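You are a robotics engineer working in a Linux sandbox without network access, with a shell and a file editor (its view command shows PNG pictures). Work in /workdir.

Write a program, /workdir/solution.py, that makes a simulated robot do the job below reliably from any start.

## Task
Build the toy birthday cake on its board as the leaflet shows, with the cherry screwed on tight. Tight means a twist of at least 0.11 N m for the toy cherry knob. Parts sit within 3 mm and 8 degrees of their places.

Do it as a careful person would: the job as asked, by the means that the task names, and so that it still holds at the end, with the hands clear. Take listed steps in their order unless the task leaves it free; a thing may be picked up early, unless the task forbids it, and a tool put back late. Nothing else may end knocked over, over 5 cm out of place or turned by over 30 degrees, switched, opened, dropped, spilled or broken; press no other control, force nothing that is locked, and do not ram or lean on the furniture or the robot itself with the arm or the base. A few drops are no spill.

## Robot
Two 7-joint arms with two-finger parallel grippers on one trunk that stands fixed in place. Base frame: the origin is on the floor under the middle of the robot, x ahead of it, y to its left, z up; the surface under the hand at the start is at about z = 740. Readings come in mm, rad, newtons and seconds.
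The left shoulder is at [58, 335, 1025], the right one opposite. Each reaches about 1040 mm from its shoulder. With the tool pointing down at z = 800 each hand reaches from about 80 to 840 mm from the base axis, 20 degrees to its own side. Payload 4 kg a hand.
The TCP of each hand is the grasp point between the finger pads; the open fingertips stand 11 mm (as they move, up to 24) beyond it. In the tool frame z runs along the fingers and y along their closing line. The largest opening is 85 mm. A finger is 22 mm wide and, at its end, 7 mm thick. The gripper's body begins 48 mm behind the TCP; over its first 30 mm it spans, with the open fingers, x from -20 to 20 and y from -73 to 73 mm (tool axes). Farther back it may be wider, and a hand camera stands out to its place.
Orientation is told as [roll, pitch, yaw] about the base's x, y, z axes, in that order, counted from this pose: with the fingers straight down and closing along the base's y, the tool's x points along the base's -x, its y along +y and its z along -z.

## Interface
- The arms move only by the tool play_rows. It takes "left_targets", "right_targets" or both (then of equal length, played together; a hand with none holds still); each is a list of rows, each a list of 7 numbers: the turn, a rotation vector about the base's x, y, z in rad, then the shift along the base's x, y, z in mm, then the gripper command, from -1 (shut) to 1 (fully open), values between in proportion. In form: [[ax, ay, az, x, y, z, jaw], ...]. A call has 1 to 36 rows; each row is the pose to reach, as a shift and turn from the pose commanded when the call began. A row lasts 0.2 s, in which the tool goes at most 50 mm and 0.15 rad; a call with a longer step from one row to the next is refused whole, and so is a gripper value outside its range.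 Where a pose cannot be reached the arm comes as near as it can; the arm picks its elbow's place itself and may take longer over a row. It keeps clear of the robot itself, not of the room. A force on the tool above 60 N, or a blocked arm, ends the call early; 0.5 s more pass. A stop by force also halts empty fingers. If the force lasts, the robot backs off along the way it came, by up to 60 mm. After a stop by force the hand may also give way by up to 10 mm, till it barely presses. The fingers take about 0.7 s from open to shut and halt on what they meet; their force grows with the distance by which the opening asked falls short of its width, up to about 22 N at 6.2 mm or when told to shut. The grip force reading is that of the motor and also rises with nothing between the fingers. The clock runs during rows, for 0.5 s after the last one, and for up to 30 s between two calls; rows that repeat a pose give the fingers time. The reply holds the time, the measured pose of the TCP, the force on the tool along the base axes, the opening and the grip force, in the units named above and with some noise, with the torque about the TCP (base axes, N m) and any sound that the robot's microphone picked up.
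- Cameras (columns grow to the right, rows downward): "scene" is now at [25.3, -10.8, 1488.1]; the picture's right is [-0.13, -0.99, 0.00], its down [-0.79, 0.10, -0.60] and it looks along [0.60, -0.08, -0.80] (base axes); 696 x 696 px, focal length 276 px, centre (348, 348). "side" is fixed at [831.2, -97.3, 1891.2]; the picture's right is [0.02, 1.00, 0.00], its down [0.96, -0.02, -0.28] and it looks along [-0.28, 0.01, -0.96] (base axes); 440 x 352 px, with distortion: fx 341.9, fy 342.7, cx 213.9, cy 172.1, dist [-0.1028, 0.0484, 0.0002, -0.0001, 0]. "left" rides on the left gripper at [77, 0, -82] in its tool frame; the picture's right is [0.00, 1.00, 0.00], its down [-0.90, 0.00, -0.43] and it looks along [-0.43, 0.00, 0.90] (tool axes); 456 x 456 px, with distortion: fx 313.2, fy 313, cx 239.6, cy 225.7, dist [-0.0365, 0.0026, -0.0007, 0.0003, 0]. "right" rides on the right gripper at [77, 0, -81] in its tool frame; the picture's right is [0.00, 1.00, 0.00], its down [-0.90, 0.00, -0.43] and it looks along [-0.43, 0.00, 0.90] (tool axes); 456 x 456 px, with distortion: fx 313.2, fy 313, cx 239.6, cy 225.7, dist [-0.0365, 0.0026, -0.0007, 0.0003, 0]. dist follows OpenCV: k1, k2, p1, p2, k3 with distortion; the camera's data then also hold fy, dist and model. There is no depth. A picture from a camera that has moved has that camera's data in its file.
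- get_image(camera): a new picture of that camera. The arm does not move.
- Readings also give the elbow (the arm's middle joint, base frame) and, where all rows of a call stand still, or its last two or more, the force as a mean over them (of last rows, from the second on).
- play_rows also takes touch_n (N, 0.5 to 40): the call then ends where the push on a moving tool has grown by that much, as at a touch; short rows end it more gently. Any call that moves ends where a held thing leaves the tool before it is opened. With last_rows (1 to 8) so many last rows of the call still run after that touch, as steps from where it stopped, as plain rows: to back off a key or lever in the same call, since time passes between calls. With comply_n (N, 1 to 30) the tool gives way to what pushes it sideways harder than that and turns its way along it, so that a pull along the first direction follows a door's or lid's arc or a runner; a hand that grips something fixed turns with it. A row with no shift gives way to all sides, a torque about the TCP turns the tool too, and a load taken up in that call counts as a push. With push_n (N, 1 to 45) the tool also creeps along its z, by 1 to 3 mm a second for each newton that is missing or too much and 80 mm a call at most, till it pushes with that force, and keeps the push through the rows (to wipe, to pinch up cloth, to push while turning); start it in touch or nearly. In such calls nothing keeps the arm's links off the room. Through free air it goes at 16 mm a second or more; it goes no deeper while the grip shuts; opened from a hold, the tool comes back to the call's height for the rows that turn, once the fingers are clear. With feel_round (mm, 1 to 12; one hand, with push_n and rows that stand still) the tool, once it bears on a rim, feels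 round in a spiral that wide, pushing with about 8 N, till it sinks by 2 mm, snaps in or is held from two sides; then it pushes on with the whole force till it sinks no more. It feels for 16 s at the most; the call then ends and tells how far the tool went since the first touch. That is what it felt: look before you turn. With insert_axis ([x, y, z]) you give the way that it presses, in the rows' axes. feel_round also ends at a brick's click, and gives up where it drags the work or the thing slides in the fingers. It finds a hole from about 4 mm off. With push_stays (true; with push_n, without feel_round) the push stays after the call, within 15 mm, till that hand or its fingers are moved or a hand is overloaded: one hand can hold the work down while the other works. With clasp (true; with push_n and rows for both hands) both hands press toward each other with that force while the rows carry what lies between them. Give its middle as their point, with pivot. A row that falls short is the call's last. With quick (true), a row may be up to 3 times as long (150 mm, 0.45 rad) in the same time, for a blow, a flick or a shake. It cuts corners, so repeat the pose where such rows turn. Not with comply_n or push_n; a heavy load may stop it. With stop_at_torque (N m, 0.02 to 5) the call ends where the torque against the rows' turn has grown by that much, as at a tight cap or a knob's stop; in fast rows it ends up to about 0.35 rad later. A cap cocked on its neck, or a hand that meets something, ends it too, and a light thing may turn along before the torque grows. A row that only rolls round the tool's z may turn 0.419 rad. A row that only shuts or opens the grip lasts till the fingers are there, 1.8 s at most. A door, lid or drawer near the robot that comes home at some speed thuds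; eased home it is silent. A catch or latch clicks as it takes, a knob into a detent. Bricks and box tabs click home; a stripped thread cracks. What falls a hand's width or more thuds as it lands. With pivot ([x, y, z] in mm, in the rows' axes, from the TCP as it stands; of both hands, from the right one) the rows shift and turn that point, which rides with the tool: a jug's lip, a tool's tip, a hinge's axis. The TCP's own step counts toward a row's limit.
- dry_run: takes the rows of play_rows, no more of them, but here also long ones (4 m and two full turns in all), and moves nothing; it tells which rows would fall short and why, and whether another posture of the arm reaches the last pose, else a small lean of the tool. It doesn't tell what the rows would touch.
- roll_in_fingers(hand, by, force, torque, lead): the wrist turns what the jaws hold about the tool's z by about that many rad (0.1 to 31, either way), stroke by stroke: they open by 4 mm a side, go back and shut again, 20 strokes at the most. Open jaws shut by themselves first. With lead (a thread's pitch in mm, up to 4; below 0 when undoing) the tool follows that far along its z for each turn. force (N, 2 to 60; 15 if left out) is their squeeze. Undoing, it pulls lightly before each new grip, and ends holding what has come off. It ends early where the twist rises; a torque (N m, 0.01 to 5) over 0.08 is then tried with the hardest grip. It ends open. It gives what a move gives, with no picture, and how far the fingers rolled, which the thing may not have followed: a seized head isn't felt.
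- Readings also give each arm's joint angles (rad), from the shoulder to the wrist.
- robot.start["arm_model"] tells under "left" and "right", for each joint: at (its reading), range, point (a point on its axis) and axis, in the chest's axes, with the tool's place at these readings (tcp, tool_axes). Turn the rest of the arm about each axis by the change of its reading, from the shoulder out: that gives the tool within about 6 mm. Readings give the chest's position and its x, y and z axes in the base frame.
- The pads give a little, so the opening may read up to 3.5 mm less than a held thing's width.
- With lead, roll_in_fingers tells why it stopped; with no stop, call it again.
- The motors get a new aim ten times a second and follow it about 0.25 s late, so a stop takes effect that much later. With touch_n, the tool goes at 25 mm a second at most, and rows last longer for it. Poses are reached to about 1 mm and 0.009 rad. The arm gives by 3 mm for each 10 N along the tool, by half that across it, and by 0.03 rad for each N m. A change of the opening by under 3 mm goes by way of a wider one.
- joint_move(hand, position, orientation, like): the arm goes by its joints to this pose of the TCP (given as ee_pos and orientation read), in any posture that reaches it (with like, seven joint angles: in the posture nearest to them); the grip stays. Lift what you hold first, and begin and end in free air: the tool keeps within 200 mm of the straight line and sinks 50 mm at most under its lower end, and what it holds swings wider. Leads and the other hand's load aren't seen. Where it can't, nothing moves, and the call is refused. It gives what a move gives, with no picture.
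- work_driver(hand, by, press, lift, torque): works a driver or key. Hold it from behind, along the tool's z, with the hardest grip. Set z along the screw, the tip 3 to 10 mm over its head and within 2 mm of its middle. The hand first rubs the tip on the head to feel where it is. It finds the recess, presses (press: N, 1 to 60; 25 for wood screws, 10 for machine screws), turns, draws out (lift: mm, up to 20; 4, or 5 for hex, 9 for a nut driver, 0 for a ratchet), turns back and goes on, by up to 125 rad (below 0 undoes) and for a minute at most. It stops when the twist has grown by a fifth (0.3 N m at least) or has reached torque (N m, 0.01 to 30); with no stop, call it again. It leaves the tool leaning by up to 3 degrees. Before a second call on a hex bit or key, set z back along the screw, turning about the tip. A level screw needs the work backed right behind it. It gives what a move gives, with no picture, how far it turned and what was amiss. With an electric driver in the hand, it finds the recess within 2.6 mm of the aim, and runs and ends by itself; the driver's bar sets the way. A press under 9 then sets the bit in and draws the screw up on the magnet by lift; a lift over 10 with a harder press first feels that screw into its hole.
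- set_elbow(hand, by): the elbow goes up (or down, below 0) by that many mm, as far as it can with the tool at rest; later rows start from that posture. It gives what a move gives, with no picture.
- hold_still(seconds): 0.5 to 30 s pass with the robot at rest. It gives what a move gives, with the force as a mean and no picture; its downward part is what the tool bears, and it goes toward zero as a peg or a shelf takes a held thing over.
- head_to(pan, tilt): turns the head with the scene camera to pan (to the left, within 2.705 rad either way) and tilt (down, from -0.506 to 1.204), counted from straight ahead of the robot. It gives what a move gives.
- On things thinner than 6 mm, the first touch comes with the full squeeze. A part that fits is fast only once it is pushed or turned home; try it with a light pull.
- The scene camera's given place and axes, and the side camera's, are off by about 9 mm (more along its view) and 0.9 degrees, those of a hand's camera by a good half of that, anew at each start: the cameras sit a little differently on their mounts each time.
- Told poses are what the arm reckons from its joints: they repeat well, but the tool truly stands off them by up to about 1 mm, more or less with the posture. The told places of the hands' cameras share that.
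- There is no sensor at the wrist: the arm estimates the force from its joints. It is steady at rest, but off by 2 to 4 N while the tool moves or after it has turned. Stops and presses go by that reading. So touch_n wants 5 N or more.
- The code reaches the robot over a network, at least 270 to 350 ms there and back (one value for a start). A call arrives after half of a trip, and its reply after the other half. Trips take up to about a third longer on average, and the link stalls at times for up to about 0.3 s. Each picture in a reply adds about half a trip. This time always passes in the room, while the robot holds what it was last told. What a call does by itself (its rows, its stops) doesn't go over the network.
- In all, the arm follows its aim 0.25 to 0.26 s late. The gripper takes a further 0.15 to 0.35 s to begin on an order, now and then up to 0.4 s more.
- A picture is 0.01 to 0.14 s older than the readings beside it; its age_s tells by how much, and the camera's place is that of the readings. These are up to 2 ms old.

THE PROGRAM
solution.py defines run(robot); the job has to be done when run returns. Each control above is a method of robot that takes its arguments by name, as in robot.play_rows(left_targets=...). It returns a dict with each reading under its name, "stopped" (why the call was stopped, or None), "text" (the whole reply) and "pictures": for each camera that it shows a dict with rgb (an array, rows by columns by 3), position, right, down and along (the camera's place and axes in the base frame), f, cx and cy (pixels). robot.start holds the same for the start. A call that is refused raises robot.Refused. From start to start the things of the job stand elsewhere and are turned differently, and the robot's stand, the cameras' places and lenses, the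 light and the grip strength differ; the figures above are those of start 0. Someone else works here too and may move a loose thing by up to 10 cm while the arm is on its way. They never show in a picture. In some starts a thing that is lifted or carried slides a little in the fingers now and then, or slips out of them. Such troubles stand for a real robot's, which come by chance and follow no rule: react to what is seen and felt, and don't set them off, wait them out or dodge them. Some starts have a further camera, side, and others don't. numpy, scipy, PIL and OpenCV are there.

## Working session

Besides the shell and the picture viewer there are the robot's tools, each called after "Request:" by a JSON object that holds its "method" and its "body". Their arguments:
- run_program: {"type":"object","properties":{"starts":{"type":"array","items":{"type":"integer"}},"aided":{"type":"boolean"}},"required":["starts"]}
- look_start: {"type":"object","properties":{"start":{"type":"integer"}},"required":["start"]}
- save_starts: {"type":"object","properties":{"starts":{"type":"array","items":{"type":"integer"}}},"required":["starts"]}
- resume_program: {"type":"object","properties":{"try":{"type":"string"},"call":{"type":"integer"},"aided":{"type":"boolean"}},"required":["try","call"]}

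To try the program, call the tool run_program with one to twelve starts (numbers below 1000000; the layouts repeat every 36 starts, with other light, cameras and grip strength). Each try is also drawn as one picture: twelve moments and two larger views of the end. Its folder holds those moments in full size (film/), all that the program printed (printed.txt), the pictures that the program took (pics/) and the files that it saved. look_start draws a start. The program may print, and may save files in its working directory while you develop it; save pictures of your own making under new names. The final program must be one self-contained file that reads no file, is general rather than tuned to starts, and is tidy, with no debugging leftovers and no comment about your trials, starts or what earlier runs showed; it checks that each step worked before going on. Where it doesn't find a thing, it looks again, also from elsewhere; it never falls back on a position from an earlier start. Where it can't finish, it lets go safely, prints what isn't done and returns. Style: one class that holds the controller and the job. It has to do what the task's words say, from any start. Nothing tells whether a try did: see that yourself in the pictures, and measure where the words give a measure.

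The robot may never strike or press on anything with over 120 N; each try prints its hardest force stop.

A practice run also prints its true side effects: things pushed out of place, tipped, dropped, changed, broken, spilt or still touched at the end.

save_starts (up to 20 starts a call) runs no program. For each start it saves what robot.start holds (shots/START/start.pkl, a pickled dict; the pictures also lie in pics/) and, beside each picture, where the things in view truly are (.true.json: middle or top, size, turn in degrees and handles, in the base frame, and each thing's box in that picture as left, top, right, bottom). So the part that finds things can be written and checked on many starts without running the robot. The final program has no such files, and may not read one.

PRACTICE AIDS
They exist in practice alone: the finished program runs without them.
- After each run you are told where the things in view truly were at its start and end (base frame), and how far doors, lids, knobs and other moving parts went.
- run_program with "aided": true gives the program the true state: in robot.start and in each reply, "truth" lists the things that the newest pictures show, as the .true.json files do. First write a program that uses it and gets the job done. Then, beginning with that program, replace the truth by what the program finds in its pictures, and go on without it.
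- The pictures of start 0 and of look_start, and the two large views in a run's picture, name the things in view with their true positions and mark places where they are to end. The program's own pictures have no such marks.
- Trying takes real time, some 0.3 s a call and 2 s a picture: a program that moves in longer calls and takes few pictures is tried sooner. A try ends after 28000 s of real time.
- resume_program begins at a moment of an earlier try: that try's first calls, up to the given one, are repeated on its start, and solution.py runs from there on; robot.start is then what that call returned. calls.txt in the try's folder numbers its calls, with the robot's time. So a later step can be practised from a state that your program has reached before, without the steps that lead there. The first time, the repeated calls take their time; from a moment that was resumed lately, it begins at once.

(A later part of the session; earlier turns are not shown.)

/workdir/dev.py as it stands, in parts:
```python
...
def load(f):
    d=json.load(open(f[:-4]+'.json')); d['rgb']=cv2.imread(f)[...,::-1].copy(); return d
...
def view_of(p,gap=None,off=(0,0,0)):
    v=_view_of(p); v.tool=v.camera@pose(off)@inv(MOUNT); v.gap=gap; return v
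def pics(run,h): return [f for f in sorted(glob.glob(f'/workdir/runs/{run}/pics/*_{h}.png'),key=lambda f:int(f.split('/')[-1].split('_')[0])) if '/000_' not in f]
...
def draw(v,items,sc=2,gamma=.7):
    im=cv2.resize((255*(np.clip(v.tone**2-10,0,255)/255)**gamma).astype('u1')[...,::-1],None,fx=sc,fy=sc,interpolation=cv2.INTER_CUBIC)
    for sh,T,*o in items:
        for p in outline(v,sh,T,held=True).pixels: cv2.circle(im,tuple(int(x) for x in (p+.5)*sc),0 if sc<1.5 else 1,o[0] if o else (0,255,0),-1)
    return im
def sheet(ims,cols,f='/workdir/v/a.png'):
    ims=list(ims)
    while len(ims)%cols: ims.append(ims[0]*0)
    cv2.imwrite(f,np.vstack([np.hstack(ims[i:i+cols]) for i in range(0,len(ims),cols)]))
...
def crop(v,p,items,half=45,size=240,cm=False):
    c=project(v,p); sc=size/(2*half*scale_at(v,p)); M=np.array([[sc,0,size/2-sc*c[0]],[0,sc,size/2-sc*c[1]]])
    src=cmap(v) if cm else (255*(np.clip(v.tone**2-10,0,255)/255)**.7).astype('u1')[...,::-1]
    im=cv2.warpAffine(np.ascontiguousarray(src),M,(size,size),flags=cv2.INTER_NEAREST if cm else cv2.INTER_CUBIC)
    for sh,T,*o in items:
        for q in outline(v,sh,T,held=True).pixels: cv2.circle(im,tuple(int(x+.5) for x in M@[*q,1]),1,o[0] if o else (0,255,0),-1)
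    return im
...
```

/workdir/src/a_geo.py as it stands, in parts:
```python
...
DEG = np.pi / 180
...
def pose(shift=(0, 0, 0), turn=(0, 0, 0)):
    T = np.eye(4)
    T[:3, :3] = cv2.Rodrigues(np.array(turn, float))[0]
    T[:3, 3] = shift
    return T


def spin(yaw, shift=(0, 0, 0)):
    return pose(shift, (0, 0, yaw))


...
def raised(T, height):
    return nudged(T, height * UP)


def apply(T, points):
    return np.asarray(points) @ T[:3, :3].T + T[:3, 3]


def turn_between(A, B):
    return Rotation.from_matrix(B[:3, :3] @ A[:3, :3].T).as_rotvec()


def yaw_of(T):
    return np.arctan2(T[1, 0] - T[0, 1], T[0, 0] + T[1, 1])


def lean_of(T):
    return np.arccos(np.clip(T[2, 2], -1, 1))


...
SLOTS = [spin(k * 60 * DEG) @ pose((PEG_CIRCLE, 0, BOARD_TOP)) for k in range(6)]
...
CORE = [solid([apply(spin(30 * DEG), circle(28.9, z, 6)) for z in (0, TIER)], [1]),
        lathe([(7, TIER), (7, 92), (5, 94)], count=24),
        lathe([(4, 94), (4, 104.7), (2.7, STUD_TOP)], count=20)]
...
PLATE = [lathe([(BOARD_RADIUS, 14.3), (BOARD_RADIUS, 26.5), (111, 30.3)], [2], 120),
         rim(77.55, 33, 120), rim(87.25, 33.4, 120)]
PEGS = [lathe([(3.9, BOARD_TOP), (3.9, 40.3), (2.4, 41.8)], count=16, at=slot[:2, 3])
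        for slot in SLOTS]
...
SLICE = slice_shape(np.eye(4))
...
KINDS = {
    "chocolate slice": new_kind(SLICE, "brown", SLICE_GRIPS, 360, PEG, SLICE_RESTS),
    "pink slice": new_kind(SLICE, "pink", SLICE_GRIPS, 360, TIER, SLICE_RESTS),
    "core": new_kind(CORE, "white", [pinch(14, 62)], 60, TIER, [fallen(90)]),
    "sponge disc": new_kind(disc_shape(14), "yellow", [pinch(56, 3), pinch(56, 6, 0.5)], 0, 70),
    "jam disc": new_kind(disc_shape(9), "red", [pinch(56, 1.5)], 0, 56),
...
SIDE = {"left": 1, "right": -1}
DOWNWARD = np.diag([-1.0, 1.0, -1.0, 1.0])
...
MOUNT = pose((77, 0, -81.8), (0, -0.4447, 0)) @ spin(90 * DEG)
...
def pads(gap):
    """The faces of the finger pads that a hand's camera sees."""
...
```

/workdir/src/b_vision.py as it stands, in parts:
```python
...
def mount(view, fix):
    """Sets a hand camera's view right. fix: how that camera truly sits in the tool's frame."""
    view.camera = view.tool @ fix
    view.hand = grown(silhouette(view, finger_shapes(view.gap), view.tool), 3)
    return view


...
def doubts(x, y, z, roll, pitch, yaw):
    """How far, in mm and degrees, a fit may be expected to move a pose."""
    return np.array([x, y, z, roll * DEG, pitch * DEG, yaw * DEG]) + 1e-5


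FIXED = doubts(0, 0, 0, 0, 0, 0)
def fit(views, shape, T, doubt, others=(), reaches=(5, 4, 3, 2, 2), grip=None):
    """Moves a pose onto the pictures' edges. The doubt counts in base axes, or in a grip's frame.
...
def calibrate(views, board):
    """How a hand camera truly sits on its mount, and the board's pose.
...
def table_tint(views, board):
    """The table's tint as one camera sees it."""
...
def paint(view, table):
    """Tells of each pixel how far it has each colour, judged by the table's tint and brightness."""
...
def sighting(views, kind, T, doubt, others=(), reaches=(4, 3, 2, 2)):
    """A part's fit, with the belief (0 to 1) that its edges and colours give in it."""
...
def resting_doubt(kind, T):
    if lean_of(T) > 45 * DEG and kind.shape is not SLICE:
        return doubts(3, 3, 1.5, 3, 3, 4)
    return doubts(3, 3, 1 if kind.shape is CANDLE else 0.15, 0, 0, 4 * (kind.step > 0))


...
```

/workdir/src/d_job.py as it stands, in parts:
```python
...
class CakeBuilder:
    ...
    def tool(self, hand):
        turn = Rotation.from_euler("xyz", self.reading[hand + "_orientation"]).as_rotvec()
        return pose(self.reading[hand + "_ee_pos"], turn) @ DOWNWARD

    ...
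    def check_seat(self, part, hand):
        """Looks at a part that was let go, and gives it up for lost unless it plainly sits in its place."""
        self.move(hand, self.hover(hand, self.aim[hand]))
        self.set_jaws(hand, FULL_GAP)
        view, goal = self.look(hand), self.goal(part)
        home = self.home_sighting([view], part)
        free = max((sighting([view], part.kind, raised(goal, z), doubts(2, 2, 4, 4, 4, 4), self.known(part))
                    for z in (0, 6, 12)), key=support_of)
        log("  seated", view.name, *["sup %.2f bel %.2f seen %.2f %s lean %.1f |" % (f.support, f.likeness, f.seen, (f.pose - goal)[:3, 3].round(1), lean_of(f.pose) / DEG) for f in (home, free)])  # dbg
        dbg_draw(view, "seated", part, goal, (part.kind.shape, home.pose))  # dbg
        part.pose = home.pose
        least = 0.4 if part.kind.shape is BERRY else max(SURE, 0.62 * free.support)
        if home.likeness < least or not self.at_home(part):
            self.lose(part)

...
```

```bash
cd /workdir; cat m.py; ls runs/033_start128/pics | grep png | tr '\n' ' ' | cut -c1-400; ls runs/033_start128/pics | grep -c png; python3 - <<'EOF'
import json,glob
import numpy as np
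calls=[l.split() for l in open('runs/033_start128/calls.txt')]
times=[c[1] for c in calls if c[3]=='get_image']
fs=sorted(glob.glob('runs/033_start128/pics/*.json'),key=lambda f:int(f.split('/')[-1].split('_')[0]))
fs=[f for f in fs if not f.split('/')[-1].startswith('000') and 'true' not in f]
print(len(fs),len(times))
for f,t in zip(fs,times):
    d=json.load(open(f)); p=np.array(d['position']); a=np.array(d['along']); hit=p+a*(770-p[2])/a[2]
    n=int(f.split('/')[-1].split('_')[0])
    if n>36: print(f.split('/')[-1][:5],t,p.round().astype(int),hit[:2].round().astype(int),end=' | ' if n%2 else '\n')
EOF
```

```text
import sys,cv2,numpy as np,os,glob
run=sys.argv[1]; cols=int(sys.argv[2]); size=int(sys.argv[3]); d=glob.glob(f'/workdir/runs/{run}*')[0]
fs=[f for f in sorted(glob.glob(d+'/pics/*.png'),key=lambda f:int(f.split('/')[-1].split('_')[0])) if '/000_' not in f and 'scene' not in f]
n=open(d+'/log.txt').read().count(' pic p'); fs=fs[-n:]
ims=[]
for k in sys.argv[4:]:
    raw=k.endswith('r'); k=k.strip('r')
    f=f'{d}/p{k}.jpg'; im=cv2.imread(f if os.path.exists(f) and not raw else fs[int(k)-1]); im=cv2.resize(im,(size,size),interpolation=cv2.INTER_AREA)
    cv2.putText(im,k,(5,22),0,.8,(255,255,0),2); ims.append(im)
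while len(ims)%cols: ims.append(ims[0]*0)
cv2.imwrite('/workdir/v/a.png',np.vstack([np.hstack(ims[i:i+cols]) for i in range(0,len(ims),cols)]))
000_left.png 000_right.png 000_scene.png 000_side.png 008_scene.png 012_left.png 016_left.png 020_left.png 024_left.png 028_left.png 032_left.png 036_left.png 040_left.png 046_right.png 050_right.png 054_right.png 059_right.png 063_right.png 067_right.png 070_right.png 074_right.png 080_left.png 089_left.png 097_left.png 1002_left.png 1011_left.png 1014_left.png 1017_left.png 1020_left.png 1023_le
191
187 187
040_l 68.6 [ 583  416 1136] [486 384]
046_r 80.1 [522  92 977] [671  -1]
050_r 86.8 [ 674    1 1101] [672  -1]
054_r 93.7 [ 666 -176  977] [672   1]
059_r 105.8 [ 660 -109 1085] [ 725 -283] | 063_r 111.1 [ 527  -44 1134] [483 -95] | 067_r 116.3 [ 754 -169 1150] [ 750 -171] | 070_r 121.4 [ 744 -431 1151] [ 742 -430]
074_r 126.2 [ 583 -417 1135] [ 488 -382]
080_l 153.4 [614 418 898] [534 399]
089_l 170.0 [670 101 908] [715  25] | 097_l 181.1 [670 101 927] [721  12] | 103_r 196.4 [359 100 907] [420  73] | 112_r 212.1 [664  92 917] [629  32]
120_r 222.3 [665  93 937] [624  23]
123_r 230.4 [474 148 908] [539 160] | 133_r 249.1 [748 -50 918] [677 -51] | 142_r 262.1 [749 -52 939] [668 -51]
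148_l 274.9 [636 296 908] [570 289]
158_l 292.8 [594  49 941] [675  51]
170_l 309.1 [594  49 937] [675  50]
177_r 326.2 [ 612 -114  908] [ 611 -180] | 184_r 342.3 [665 -92 942] [624 -21]
196_r 360.6 [666 -92 937] [625 -22]
200_r 366.3 [ 452 -128  897] [442 -47]
207_r 380.1 [ 672 -102  932] [724 -11] | 230_r 412.3 [ 671 -104  926] [722 -13]
233_r 419.8 [ 649 -417  969] [ 584 -422] | 241_r 435.6 [ 716   46 1003] [663  -8] | 248_r 447.8 [716  45 998] [664  -7]
254_l 464.7 [ 584 -330  920] [ 580 -323]
262_l 479.6 [ 700  -22 1024] [690 -14]
269_l 494.0 [700 -23 986] [692 -16] | 275_r 508.4 [ 829 -249  904] [ 787 -237] | 282_r 522.7 [ 735   10 1009] [658  -2]
344_r 621.7 [ 746  -51 1087] [669  -9]
348_r 627.8 [ 669   91 1087] [663   4]
351_r 634.6 [ 687   65 1010] [668  -9] | 412_r 739.3 [ 746  -50 1087] [669  -8]
415_r 745.5 [ 669   92 1087] [662   3] | 418_r 754.8 [381 154 888] [386 117]
425_r 768.5 [ 505   13 1084] [380  98] | 429_r 774.2 [ 476  198 1084] [383  81] | 432_r 780.1 [ 288  183 1084] [399  82]
435_r 792.0 [447 123 904] [409 101] | 438_r 797.8 [ 505   12 1085] [381  98]
441_r 803.5 [ 477  198 1084] [384  81] | 444_r 809.4 [ 290  183 1084] [401  81]
448_r 821.6 [428 213 904] [397 183]
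455_r 837.1 [ 733   18 1007] [659  -3] | 486_r 884.8 [728  14 991] [674  -1]
489_r 890.2 [ 715 -129 1085] [634  -1] | 492_r 896.1 [ 747   41 1104] [665  -3]
495_r 901.9 [ 586  107 1085] [646 -30] | 502_r 918.1 [ 734 -439  904] [ 697 -417]
509_r 934.3 [ 734    9 1008] [658  -1] | 570_r 1032.3 [ 745  -51 1087] [669  -7]
573_r 1038.5 [ 669   91 1087] [662   5] | 576_r 1045.1 [ 688   63 1008] [667 -10]
579_r 1050.0 [ 672    2 1023] [699  68] | 621_r 1122.4 [ 746  -52 1088] [668  -7] | 624_r 1128.5 [ 668   92 1087] [663   4]
627_r 1137.4 [380  70 899] [351  93] | 636_r 1154.5 [ 493   -8 1084] [371  78]
639_r 1160.5 [ 466  178 1084] [372  60] | 642_r 1166.2 [ 279  163 1084] [390  62]
645_r 1176.5 [400 128 904] [389  87] | 653_r 1191.1 [ 711   52 1008] [664  -9] | 656_r 1195.9 [725  24 999] [658  -5]
665_r 1211.2 [725  24 983] [662  -2] | 668_r 1217.9 [ 724 -282  906] [ 681 -282]
675_r 1231.7 [ 732   26 1042] [650  -7] | 683_r 1245.9 [ 732   26 1006] [663  -2] | 686_r 1251.5 [ 714 -128 1084] [633  -2]
689_r 1257.5 [ 746   42 1104] [665  -2] | 692_r 1263.6 [ 586  108 1084] [648 -29]
695_r 1275.1 [ 860 -369  904] [ 817 -369] | 702_r 1290.4 [ 727   34 1009] [660  -5]
709_r 1301.5 [ 728   34 1016] [659  -6] | 712_r 1309.1 [ 680 -410  899] [ 664 -468]
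720_r 1325.7 [633  68 998] [687 -27]
727_r 1335.8 [ 627   66 1029] [689 -42] | 755_r 1602.8 [736  43 974] [655 -10] | 760_l 1618.6 [949 234 943] [980 216]
767_l 1635.5 [716  22 977] [703 -21] | 769_l 1637.9 [711   5 971] [708  -7] | 794_l 1677.2 [ 670  -91 1088] [663  -4]
798_l 1683.6 [ 746   52 1088] [668   9]
801_l 1694.3 [712   5 971] [707  -7] | 826_l 1734.3 [ 669  -92 1088] [662  -3]
829_l 1740.6 [ 746   51 1088] [670   8] | 832_l 1752.1 [711   4 970] [707  -7]
858_l 1791.3 [ 669  -92 1087] [662  -5]
861_l 1798.3 [ 746   51 1087] [669   8] | 869_l 1823.3 [ 356 -182 1085] [459 -72] | 872_l 1829.3 [ 544 -180 1085] [443 -71]
875_l 1835.1 [ 556    7 1085] [440 -89] | 883_r 1861.2 [ 567 -100  896] [502 -91] | 891_r 1876.7 [499  60 875] [468   6] | 900_l 1898.3 [439 -44 925] [482  32]
907_l 1916.2 [719 151 867] [ 715 -122] | 933_l 1959.8 [ 669  -92 1088] [661  -5] | 937_l 1966.0 [ 746   50 1088] [669   8] | 940_l 1975.2 [718 152 866] [ 714 -123]
966_l 2019.2 [ 669  -93 1087] [660  -6]
969_l 2025.6 [ 745   50 1088] [669   8] | 972_l 2036.4 [718 152 867] [ 714 -122]
999_l 2080.6 [ 668  -93 1087] [662  -3] | 1002_ 2086.9 [ 746   51 1088] [668   7]
1011_ 2112.9 [ 357 -182 1085] [457 -72] | 1014_ 2118.6 [ 545 -180 1085] [440 -72]
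1017_ 2124.4 [ 556    7 1085] [440 -88] | 1020_ 2137.8 [ 662   39 1086] [724 212]
1023_ 2143.0 [ 527  -27 1134] [483  26] | 1026_ 2148.1 [ 754   99 1151] [749  99]
1029_ 2153.3 [ 743  360 1151] [740 360] | 1032_ 2158.1 [ 583  346 1136] [487 314]
1037_ 2169.3 [ 661  -39 1085] [ 726 -214] | 1040_ 2174.6 [ 527   26 1134] [484 -26]
1044_ 2179.8 [ 755 -100 1150] [ 750 -100]
1047_ 2185.0 [ 744 -361 1150] [ 739 -359] | 1050_ 2189.9 [ 583 -347 1135] [ 488 -312]
1053_ 2195.6 [ 715 -129 1085] [633  -2] | 1056_ 2201.6 [ 746   40 1103] [665  -4]
1059_ 2207.4 [ 587  108 1085] [648 -29] | 1063_ 2219.0 [ 532 -190 1085] [443 -71] | 1066_ 2224.8 [ 566   -6 1084] [439 -87]
1069_ 2230.6 [ 384   41 1084] [456 -91] | 1072_ 2240.2 [ 661 -180 1085] [ 723 -354]
1075_ 2245.4 [ 527 -114 1134] [ 484 -164] | 1078_ 2250.5 [ 753 -240 1150] [ 751 -240]
1081_ 2255.7 [ 744 -501 1150] [ 740 -500] | 1084_ 2260.6 [ 582 -487 1136] [ 488 -454]
1089_ 2270.8 [ 661  178 1085] [724 354] | 1092_ 2276.1 [ 526  114 1134] [484 165]
1095_ 2281.2 [ 754  239 1151] [751 241] | 1098_ 2286.4 [ 743  500 1150] [740 499]
1101_ 2291.3 [ 583  486 1136] [488 452] | 1105_ 2300.9 [ 421   90 1084] [449 238] | 1108_ 2306.8 [ 580  189 1085] [434 227]
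1111_ 2312.6 [ 491  354 1084] [441 214] | 1114_ 2318.5 [479 280 923] [453 237]
1121_ 2334.5 [772  56 957] [720  26] | 1128_ 2346.0 [771  56 975] [714  24]
1135_ 2365.1 [716 146 923] [668 158] | 1142_ 2379.3 [680  -7 956] [627  24]
1149_ 2390.8 [680  -6 974] [623  28] | 1156_ 2404.6 [ 625   27 1085] [656 174]
1159_ 2410.4 [ 776  126 1084] [632 167] | 1162_ 2416.1 [ 700  292 1084] [649 149]
1167_ 2429.5 [ 661   39 1086] [725 213] | 1170_ 2434.8 [ 527  -27 1134] [484  25]
1173_ 2440.0 [ 754   99 1151] [750 100] | 1176_ 2445.3 [ 743  360 1151] [741 360]
1179_ 2450.0 [ 583  346 1136] [486 314] | 1184_ 2462.4 [ 662  -40 1085] [ 723 -214]
1187_ 2467.8 [ 527   26 1134] [484 -26] | 1190_ 2472.9 [ 754 -100 1151] [ 750 -101]
1193_ 2478.1 [ 744 -361 1150] [ 739 -360] | 1196_ 2482.9 [ 584 -347 1135] [ 487 -313]
1199_ 2488.6 [ 714 -129 1085] [635  -2] | 1202_ 2494.6 [ 746   40 1104] [664  -4]
1205_ 2500.4 [ 587  107 1085] [649 -30] | 1210_ 2517.2 [ 625   27 1085] [656 174]
1213_ 2523.0 [ 776  127 1085] [632 167] | 1216_ 2528.9 [ 700  291 1085] [650 150]
1220_ 2540.8 [ 660  179 1085] [724 353]
1223_ 2546.0 [ 528  113 1134] [483 164] | 1226_ 2551.2 [ 753  240 1151] [751 239]
1230_ 2556.3 [ 743  501 1150] [740 500]
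1233_ 2561.2 [ 583  487 1136] [487 452] | 1238_ 2571.6 [ 661 -179 1086] [ 723 -354]
1241_ 2576.8 [ 527 -114 1134] [ 484 -167] | 1244_ 2581.9 [ 754 -240 1150] [ 750 -240]
1247_ 2587.1 [ 743 -501 1151] [ 741 -501] | 1253_ 2597.3 [ 582 -487 1136] [ 487 -454] | 1256_ 2605.7 [ 715 -129 1084] [634  -4]
1259_ 2611.5 [ 746   40 1104] [665  -4] | 1262_ 2617.3 [ 587  107 1084] [648 -30]
```

```bash
cd /workdir && cat > mm.py <<'EOF'
import sys,cv2,numpy as np,glob
run=sys.argv[1]; cols=int(sys.argv[2]); size=int(sys.argv[3]); ims=[]
for k in sys.argv[4:]:
    f=glob.glob(f'/workdir/runs/{run}/pics/{int(k):03d}_*.png')[0]; im=cv2.imread(f); im=(255*(im/255)**.75).astype('u1')
    im=cv2.resize(im,(size,size),interpolation=cv2.INTER_AREA); cv2.putText(im,k,(5,22),0,.8,(255,255,0),2); ims.append(im)
while len(ims)%cols: ims.append(ims[0]*0)
cv2.imwrite('/workdir/v/a.png',np.vstack([np.hstack(ims[i:i+cols]) for i in range(0,len(ims),cols)]))
EOF
python3 mm.py 033_start128 4 400 46 50 282 351 486 509 760 769 907 1135 1142 1149; cat dev.py | head -60; cat tcal2.py | head -50; cat runs/033_start128/pics/046_right.json | head -c 700
```

```text
import glob,json,sys,time,pickle
for f in sorted(glob.glob('/workdir/src/*.py')): exec(compile(open(f).read(),f,'exec'))
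np.set_printoptions(suppress=True,precision=2,linewidth=200)
def load(f):
    d=json.load(open(f[:-4]+'.json')); d['rgb']=cv2.imread(f)[...,::-1].copy(); return d
_view_of=view_of
def view_of(p,gap=None,off=(0,0,0)):
    v=_view_of(p); v.tool=v.camera@pose(off)@inv(MOUNT); v.gap=gap; return v
def pics(run,h): return [f for f in sorted(glob.glob(f'/workdir/runs/{run}/pics/*_{h}.png'),key=lambda f:int(f.split('/')[-1].split('_')[0])) if '/000_' not in f]
BOARDS={13:(686,8),22:(622,-80),5:(614,-56),15:(646,60),34:(622,148),3:(594,60)}
def draw(v,items,sc=2,gamma=.7):
    im=cv2.resize((255*(np.clip(v.tone**2-10,0,255)/255)**gamma).astype('u1')[...,::-1],None,fx=sc,fy=sc,interpolation=cv2.INTER_CUBIC)
    for sh,T,*o in items:
        for p in outline(v,sh,T,held=True).pixels: cv2.circle(im,tuple(int(x) for x in (p+.5)*sc),0 if sc<1.5 else 1,o[0] if o else (0,255,0),-1)
    return im
def sheet(ims,cols,f='/workdir/v/a.png'):
    ims=list(ims)
    while len(ims)%cols: ims.append(ims[0]*0)
    cv2.imwrite(f,np.vstack([np.hstack(ims[i:i+cols]) for i in range(0,len(ims),cols)]))
def survey(s,h):
    c=pickle.load(open('/workdir/v/cal.pkl','rb'))[s,h]
    vs=[mount(view_of(load(f),85.2),c.fix) for f in pics(f'005_start{s}',h)]; t=table_tint(vs,c.board)
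    return [paint(v,t) for v in vs],c.board
PAL=dict(blue=(255,80,0),red=(0,0,255),pink=(200,130,255),yellow=(0,200,255),white=(255,255,255),brown=(20,50,110),table=(60,120,60))
def cmap(v):
    im=np.zeros((*v.hand.shape,3),'u1')
    for k,m in v.colours.items(): im[m]=PAL[k]
    return im
def truth(s):
    out=[]
    for t in json.load(open(f'/workdir/shots/{s%36}/pics/000_scene.true.json'))['things']:
        n=[k for k in KINDS if all(w in t['name'] for w in k.split())][0]; c=np.array(t['centre'],float)
        if 'slice' in n: c[:2]+=2.5*np.array([np.cos(t['yaw']*DEG),np.sin(t['yaw']*DEG)])
        out.append((n,c,t['yaw']))
    return out
def crop(v,p,items,half=45,size=240,cm=False):
    c=project(v,p); sc=size/(2*half*scale_at(v,p)); M=np.array([[sc,0,size/2-sc*c[0]],[0,sc,size/2-sc*c[1]]])
    src=cmap(v) if cm else (255*(np.clip(v.tone**2-10,0,255)/255)**.7).astype('u1')[...,::-1]
    im=cv2.warpAffine(np.ascontiguousarray(src),M,(size,size),flags=cv2.INTER_NEAREST if cm else cv2.INTER_CUBIC)
    for sh,T,*o in items:
        for q in outline(v,sh,T,held=True).pixels: cv2.circle(im,tuple(int(x+.5) for x in M@[*q,1]),1,o[0] if o else (0,255,0),-1)
    return im
NAMES=['chocolate slice']*3+['pink slice']*3+['core','sponge disc','jam disc','cream disc','sponge disc','icing disc','cherry']+['berry']*3+['candle']*3
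def judge(s,names,res):
    tr=truth(s); out=[]
    for n,r in zip(names,res):
        if r is None: out.append(n[:4]+':NONE'); continue
        m=middle_of(r.kind,r.pose); d,nm=min((norm(c[:2]-m[:2]),nm) for nm,c,y in tr)
        out.append('%s %.2f/%d%s:%s'%(n[:3],r.belief,len(r.views),'L%d'%(lean_of(r.pose)/DEG) if lean_of(r.pose)>.8 else 'z%d'%round(r.pose[2,3]-740) if n=='candle' else '',('%.0f'%d if nm==n else 'WRONG'+nm[:4]) if d<15 else '(%d,%d)'%tuple(m[:2])))
    return ' | '.join(out)
import re
def runviews(run):
    """name -> loader"""
    d=f'/workdir/runs/{run}'; st=pickle.load(open(d+'/states.pkl','rb'))
    fs=[f for f in sorted(glob.glob(d+'/pics/*.png'),key=lambda f:int(f.split('/')[-1].split('_')[0])) if '/000_' not in f and 'scene' not in f]
    ps=re.findall(r'pic (p\d+) (\w+) ([\d.]+)',open(d+'/log.txt').read()); fs=fs[-len(ps):]
    def get(n):
        name,h,gap=ps[n-1]; assert h in fs[n-1],(fs[n-1],h)
        v=paint(mount(view_of(load(fs[n-1]),float(gap),np.mean(st[-1]['offsets'][h],0) if 'offsets' in st[0] else (0,0,0)),(np.eye(4) if 'offsets' in st[0] else MOUNT)@st[0]['fix'][h]),st[0]['tint'][h]); v.name=name; return v
    return get,st
from dev import *
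import resource
runs=sys.argv[1:] or [d.split('/')[-1] for d in sorted(glob.glob('runs/02[13]*')+glob.glob('runs/013*')+glob.glob('runs/011*'))]
for run in runs:
    lg=open(f'runs/{run}/log.txt').read()
    m=re.search(r'calibrated left \S+ \[([^\]]*)\]',lg)
    if not m: continue
    b=np.array(m.group(1).split(),float); b=np.round(b/10)*10
    for h in SIDE:
        fs=pics(run,h)[:3]
        if len(fs)<3: continue
        vs=[view_of(load(f),85.2,(0,0,-5*(run+h=="023_start18left"))) for f in fs]; vs=[vs[1],vs[0],vs[2]]; t=time.time()
        c=calibrate(vs,spin(20*DEG,b+(12,-15,0))); c.fix=inv(MOUNT)@c.fix
        sup=[[fit([v],p,v.tool,FIXED,reaches=(2,),grip=v.tool).support for v in vs] for p in (pads(85.2)[0::2],pads(85.2)[1::2])]
        bs=[fit([v],PLATE,c.board,FIXED,reaches=(2,)).support for v in vs]
        print(run,h[0],(c.board[:3,3]-b).round(1),'yaw %.2f'%(yaw_of(c.board)/DEG%60),'fix',c.fix[:3,3].round(1),(turn_between(np.eye(4),c.fix)/DEG).round(2),'b',np.round(bs,2),'pads',np.mean(sup,1).round(2),'%.1fs'%(time.time()-t),resource.getrusage(0).ru_maxrss//1024,flush=True)
{"position": [522.1, 91.5, 977.2], "right": [0.5293, 0.8484, 0.0003], "down": [0.6468, -0.4039, 0.6468], "along": [0.549, -0.3422, -0.7626], "f": 313.2, "cx": 239.6, "cy": 225.7, "fy": 313.0, "dist": [-0.0365, 0.0026, -0.0007, 0.0003, 0], "model": "radial", "age_s": 0.129}
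```

View /workdir/v/a.png

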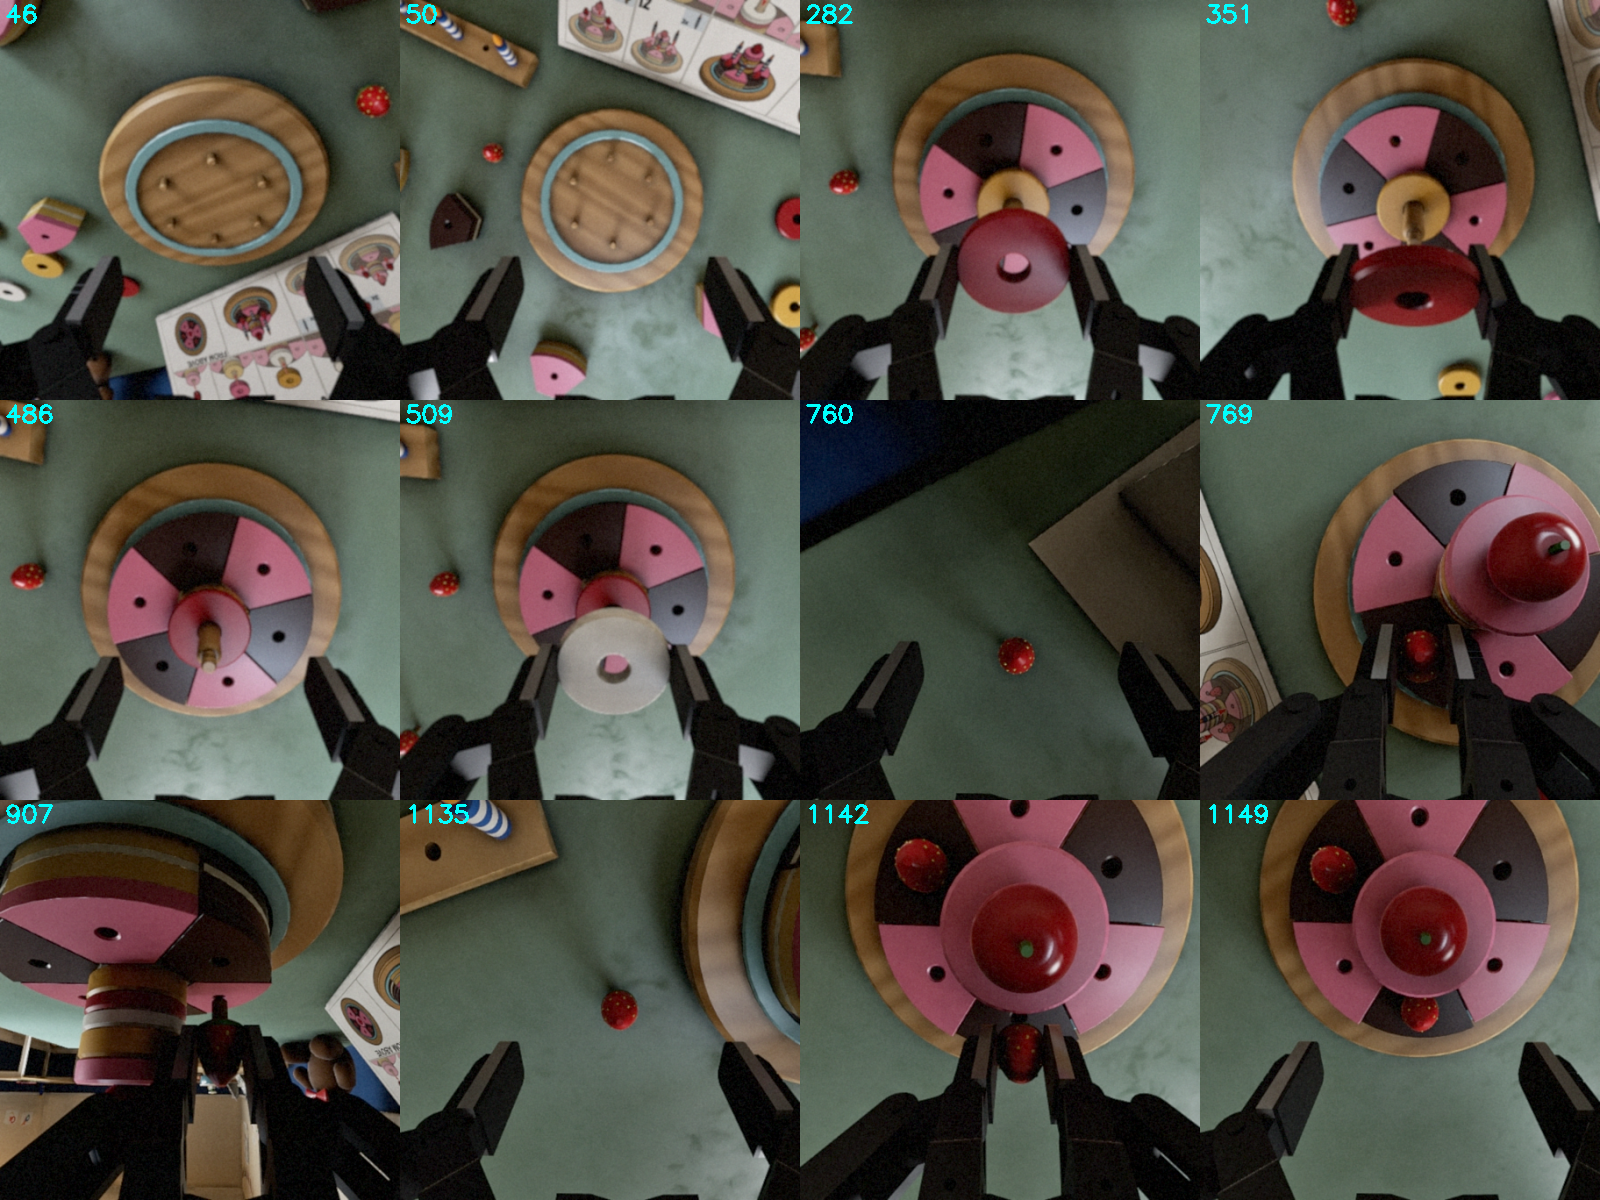

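```bash
cd /workdir && cat > t6.py <<'EOF'
from dev import *
out={}
for run,b in [('033_start128',(670,0,740)),('033_start127',(620,-50,740)),('033_start131',(670,-50,740))]:
    b=np.array(b,float)
    for h in SIDE:
        fs=pics(run,h)[:3]
        vs=[view_of(load(f),85.2) for f in fs]; vs=[vs[1],vs[0],vs[2]]
        c=calibrate(vs,spin(20*DEG,b+(2,-5,0))); out[run,h]=c; fx=inv(MOUNT)@c.fix
        sup=[[fit([v],p,v.tool,FIXED,reaches=(2,),grip=v.tool).support for v in vs] for p in (pads(85.2)[0::2],pads(85.2)[1::2])]
        bs=[fit([v],PLATE,c.board,FIXED,reaches=(2,)).support for v in vs]
        print(run,h[0],(c.board[:3,3]-b).round(1),'yaw %.2f'%(yaw_of(c.board)/DEG%60),'fix',fx[:3,3].round(1),(turn_between(np.eye(4),fx)/DEG).round(2),'b',np.round(bs,2),'pads',np.mean(sup,1).round(2),flush=True)
        if '128' in run: out[h]=[draw(v,[(pads(85.2),v.tool),(PLATE+PEGS,c.board)],sc=2) for v in vs[:1]]
sheet(out['left']+out['right'],2)
pickle.dump({h:out['033_start128',h] for h in SIDE},open('v/c128.pkl','wb'))
EOF
OMP_NUM_THREADS=1 python3 t6.py; python3 - <<'EOF'
import json
for h in ('left','right'):
    for s in (127,128,131):
        d=json.load(open(f'/workdir/runs/033_start{s}/pics/000_{h}.json')); print(s,h,d['position'],d['f'],d['cx'],d['cy'],d['dist'])
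EOF
```

```text
033_start128 l [ 0.6 -1.1  1.2] yaw 30.19 fix [-2.9  2.4  0.9] [-0.72 -0.73 -0.01] b [0.8  0.77 0.72] pads [0.84 0.83]
033_start128 r [0.3 0.1 0.4] yaw 30.22 fix [-0.8 -5.3 -9.7] [-0.42 -0.33 -0.09] b [0.63 0.65 0.64] pads [0.77 0.8 ]
033_start127 l [-0.6 -0.2  0.4] yaw 30.18 fix [0.5 2.1 2.7] [-0.16 -0.39  0.03] b [0.75 0.81 0.68] pads [0.91 0.9 ]
033_start127 r [-0.3 -0.3  0.1] yaw 29.97 fix [-1.8 -2.3  9.5] [0.37 0.18 0.16] b [0.8  0.75 0.75] pads [0.89 0.89]
033_start131 l [-0.  -1.1  0.3] yaw 29.98 fix [-1.1  0.1  7.1] [0.12 0.33 0.29] b [0.85 0.8  0.73] pads [0.91 0.91]
033_start131 r [-0.4  0.1 -0.1] yaw 29.83 fix [-0.   0.1  3.7] [ 0.14  0.17 -0.05] b [0.89 0.83 0.81] pads [0.9 0.9]
127 left [401.9, 256.6, 1126.9] 313.2 239.6 225.7 [-0.0365, 0.0026, -0.0007, 0.0003, 0]
128 left [343.2, 186.9, 1150.5] 313.2 239.6 225.7 [-0.0365, 0.0026, -0.0007, 0.0003, 0]
131 left [337.8, 198.8, 1175.5] 313.2 239.6 225.7 [-0.0365, 0.0026, -0.0007, 0.0003, 0]
127 right [450.8, -128.5, 1090.9] 313.2 239.6 225.7 [-0.0365, 0.0026, -0.0007, 0.0003, 0]
128 right [371.6, -103.2, 1142.4] 313.2 239.6 225.7 [-0.0365, 0.0026, -0.0007, 0.0003, 0]
131 right [449.8, -133.0, 1098.5] 313.2 239.6 225.7 [-0.0365, 0.0026, -0.0007, 0.0003, 0]
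```

View /workdir/v/a.png

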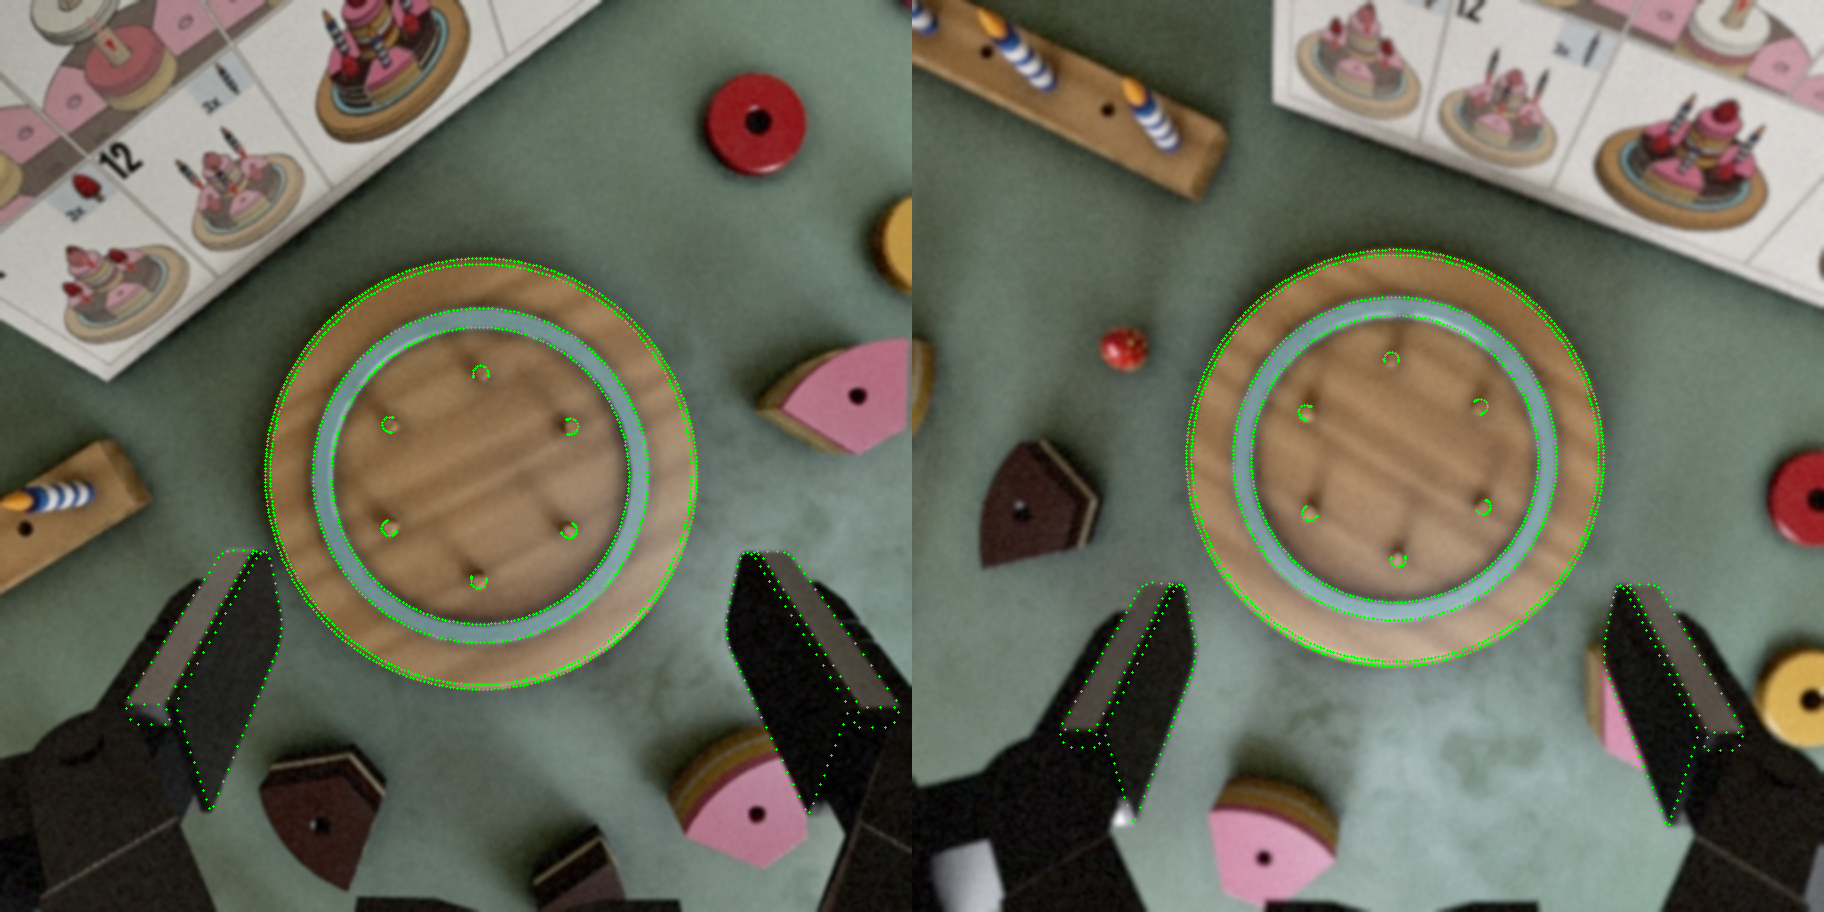

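Request:
{"method": "save_starts", "body": {"starts": [128]}}

```text
shots/128: start.pkl, pics/000_scene.true.json, pics/000_right.true.json, pics/000_left.true.json, pics/000_side.true.json
```

```bash
cd /workdir && cat > t7.py <<'EOF'
from dev import *
run='033_start128'; C=pickle.load(open('v/c128.pkl','rb'))
st=pickle.load(open('shots/128/start.pkl','rb'))
off={}
for h in SIDE:
    T=pose(st[h+'_ee_pos'],Rotation.from_euler('xyz',st[h+'_orientation']).as_rotvec())@DOWNWARD
    off[h]=(inv(view_of(st['pictures'][h]).camera)@T@MOUNT)[:3,3]
print(off)
tint={}
for h in SIDE:
    vs=[view_of(load(f),85.2,off[h]) for f in pics(run,h)[:3]]; vs=[vs[1],vs[0],vs[2]]
    C[h]=calibrate(vs,C[h].board); tint[h]=table_tint(vs,C[h].board); print(h,C[h].board[:3,3],(inv(MOUNT)@C[h].fix)[:3,3])
def get(n,gap):
    f=glob.glob(f'runs/{run}/pics/{n:03d}_*.png')[0]; h='left' if 'left' in f else 'right'
    return paint(mount(view_of(load(f),gap,off[h]),C[h].fix),tint[h])
board=C['right'].board; board=spin(30*DEG,board[:3,3])
sl=[(SLICE,board@s) for s in SLOTS]; core=board@pose((0,0,30))
ims=[]
for n,gap in [(248,85),(262,56),(269,85),(282,56),(351,56),(455,56),(486,85),(509,56),(576,56),(653,56),(656,56),(675,56)]:
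    v=get(n,gap); f=fit([v],CORE,core,doubts(0.4,0.4,0,0,0,1.5),sl+([(KINDS['sponge disc'].shape,raised(core,36))] if n>262 else []),(4,3,2,2))
    print(n,'tool',v.tool[:3,3].round(1),'lean %.1f'%(lean_of(v.tool@DOWNWARD)/DEG),'core',(f.pose-core)[:3,3],'%.2f'%f.support, 'axis in tool', apply(inv(v.tool),[*core[:2,3],v.tool[2,3]-12]).round(1))
    ims.append(crop(v,apply(core,(0,0,100)),[(CORE,core)],half=40,size=380)); cv2.putText(ims[-1],str(n),(5,22),0,.8,(255,255,0),2)
sheet(ims,4)
for n,name,at in [(275,'jam disc',(766,-231)),(502,'cream disc',(679,-406)),(668,'sponge disc',(660,-282)),(254,'sponge disc',(566,-297))]:
    v=get(n,85); k=KINDS[name]; T=pose((*at,board[2,3])); f=sighting([v],k,T,resting_doubt(k,T),(),(5,4,3,2,2)); print(n,name,(f.pose-T)[:3,3],f.support)
EOF
OMP_NUM_THREADS=1 python3 t7.py; awk '$2>505 && $2<560' runs/033_start128/calls.txt | tr '\n' ';'
```

```text
{'left': array([-0.05, -0.03,  0.38]), 'right': array([-0.1 , -0.45, -0.22])}
left [670.67  -1.15 740.92] [-2.94  2.39  0.84]
right [670.29   0.03 740.39] [-0.88 -5.46 -9.55]
248 tool [670.2  -0.6 907. ] lean 7.5 core [ 0.47  0.28 -0.  ] 0.64 axis in tool [-1.1 -0.4 12. ]
262 tool [668.4   2.3 919. ] lean 22.6 core [ 0.74 -0.62 -0.  ] 0.30 axis in tool [-2.   0.7 12.2]
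269 tool [668.7   1.  880.9] lean 22.6 core [ 0.45  0.06 -0.  ] 0.52 axis in tool [-2.9 -0.2 11.8]
282 tool [670.6   0.5 917.6] lean 7.5 core [-0.07  0.03  0.  ] 0.20 axis in tool [-1.9  0.4 11.9]
351 tool [670.3   2.3 918.7] lean 7.8 core [-0.05  0.18 -0.  ] 0.51 axis in tool [-3.8  0.6 11.6]
455 tool [670.2   0.8 916.1] lean 7.5 core [ 0.27 -0.12 -0.  ] 0.20 axis in tool [-1.6  0.7 11.9]
486 tool [670.9  -1.3 895.5] lean 11.3 core [ 0.31  0.5  -0.  ] 0.54 axis in tool [-2.6 -1.5 11.7]
509 tool [669.9   0.7 917.1] lean 7.6 core [ 0.12  0.02 -0.  ] 0.15 axis in tool [-1.3  0.7 11.9]
576 tool [670.7   0.3 916.7] lean 7.8 core [ 0.07 -0.06 -0.  ] 0.28 axis in tool [-2.  -0.3 11.8]
653 tool [671.2   0.7 916.6] lean 7.5 core [-0.14 -0.16  0.  ] 0.17 axis in tool [-2.6 -0.3 11.8]
656 tool [665.2  -1.1 907.3] lean 7.9 core [ 0.01  0.12 -0.  ] 0.12 axis in tool [ 3.4  0.8 12.6]
675 tool [671.3   1.4 950.6] lean 7.5 core [-0.   -0.06  0.  ] 0.28 axis in tool [-3.   0.9 11.7]
275 jam disc [ 0.53  0.19 -0.05] 0.773780361446751
502 cream disc [-0.05 -0.22 -0.03] 0.6378263500918118
668 sponge disc [ 0.93  0.29 -0.01] 0.7171359431461571
254 sponge disc [ 0.57 -1.43  0.03] 0.800371961115542
233 505.9 s play_rows;234 508.1 s play_rows;235 508.4 s get_image;236 510.4 s play_rows;237 513.4 s play_rows;238 515.0 s play_rows;239 517.0 s play_rows;240 521.0 s play_rows;241 522.4 s play_rows;242 522.7 s get_image;243 524.7 s play_rows;244 528.2 s play_rows;245 529.5 s hold_still;246 531.7 s play_rows;247 533.0 s hold_still;248 534.2 s play_rows;249 536.1 s play_rows;250 537.4 s hold_still;251 539.4 s play_rows;252 540.8 s hold_still;253 542.0 s play_rows;254 543.7 s play_rows;255 545.1 s hold_still;256 547.0 s play_rows;257 548.3 s hold_still;258 549.5 s play_rows;259 551.2 s play_rows;260 552.6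 s hold_still;261 554.4 s play_rows;262 555.7 s hold_still;263 556.9 s play_rows;264 558.7 s play_rows;
```

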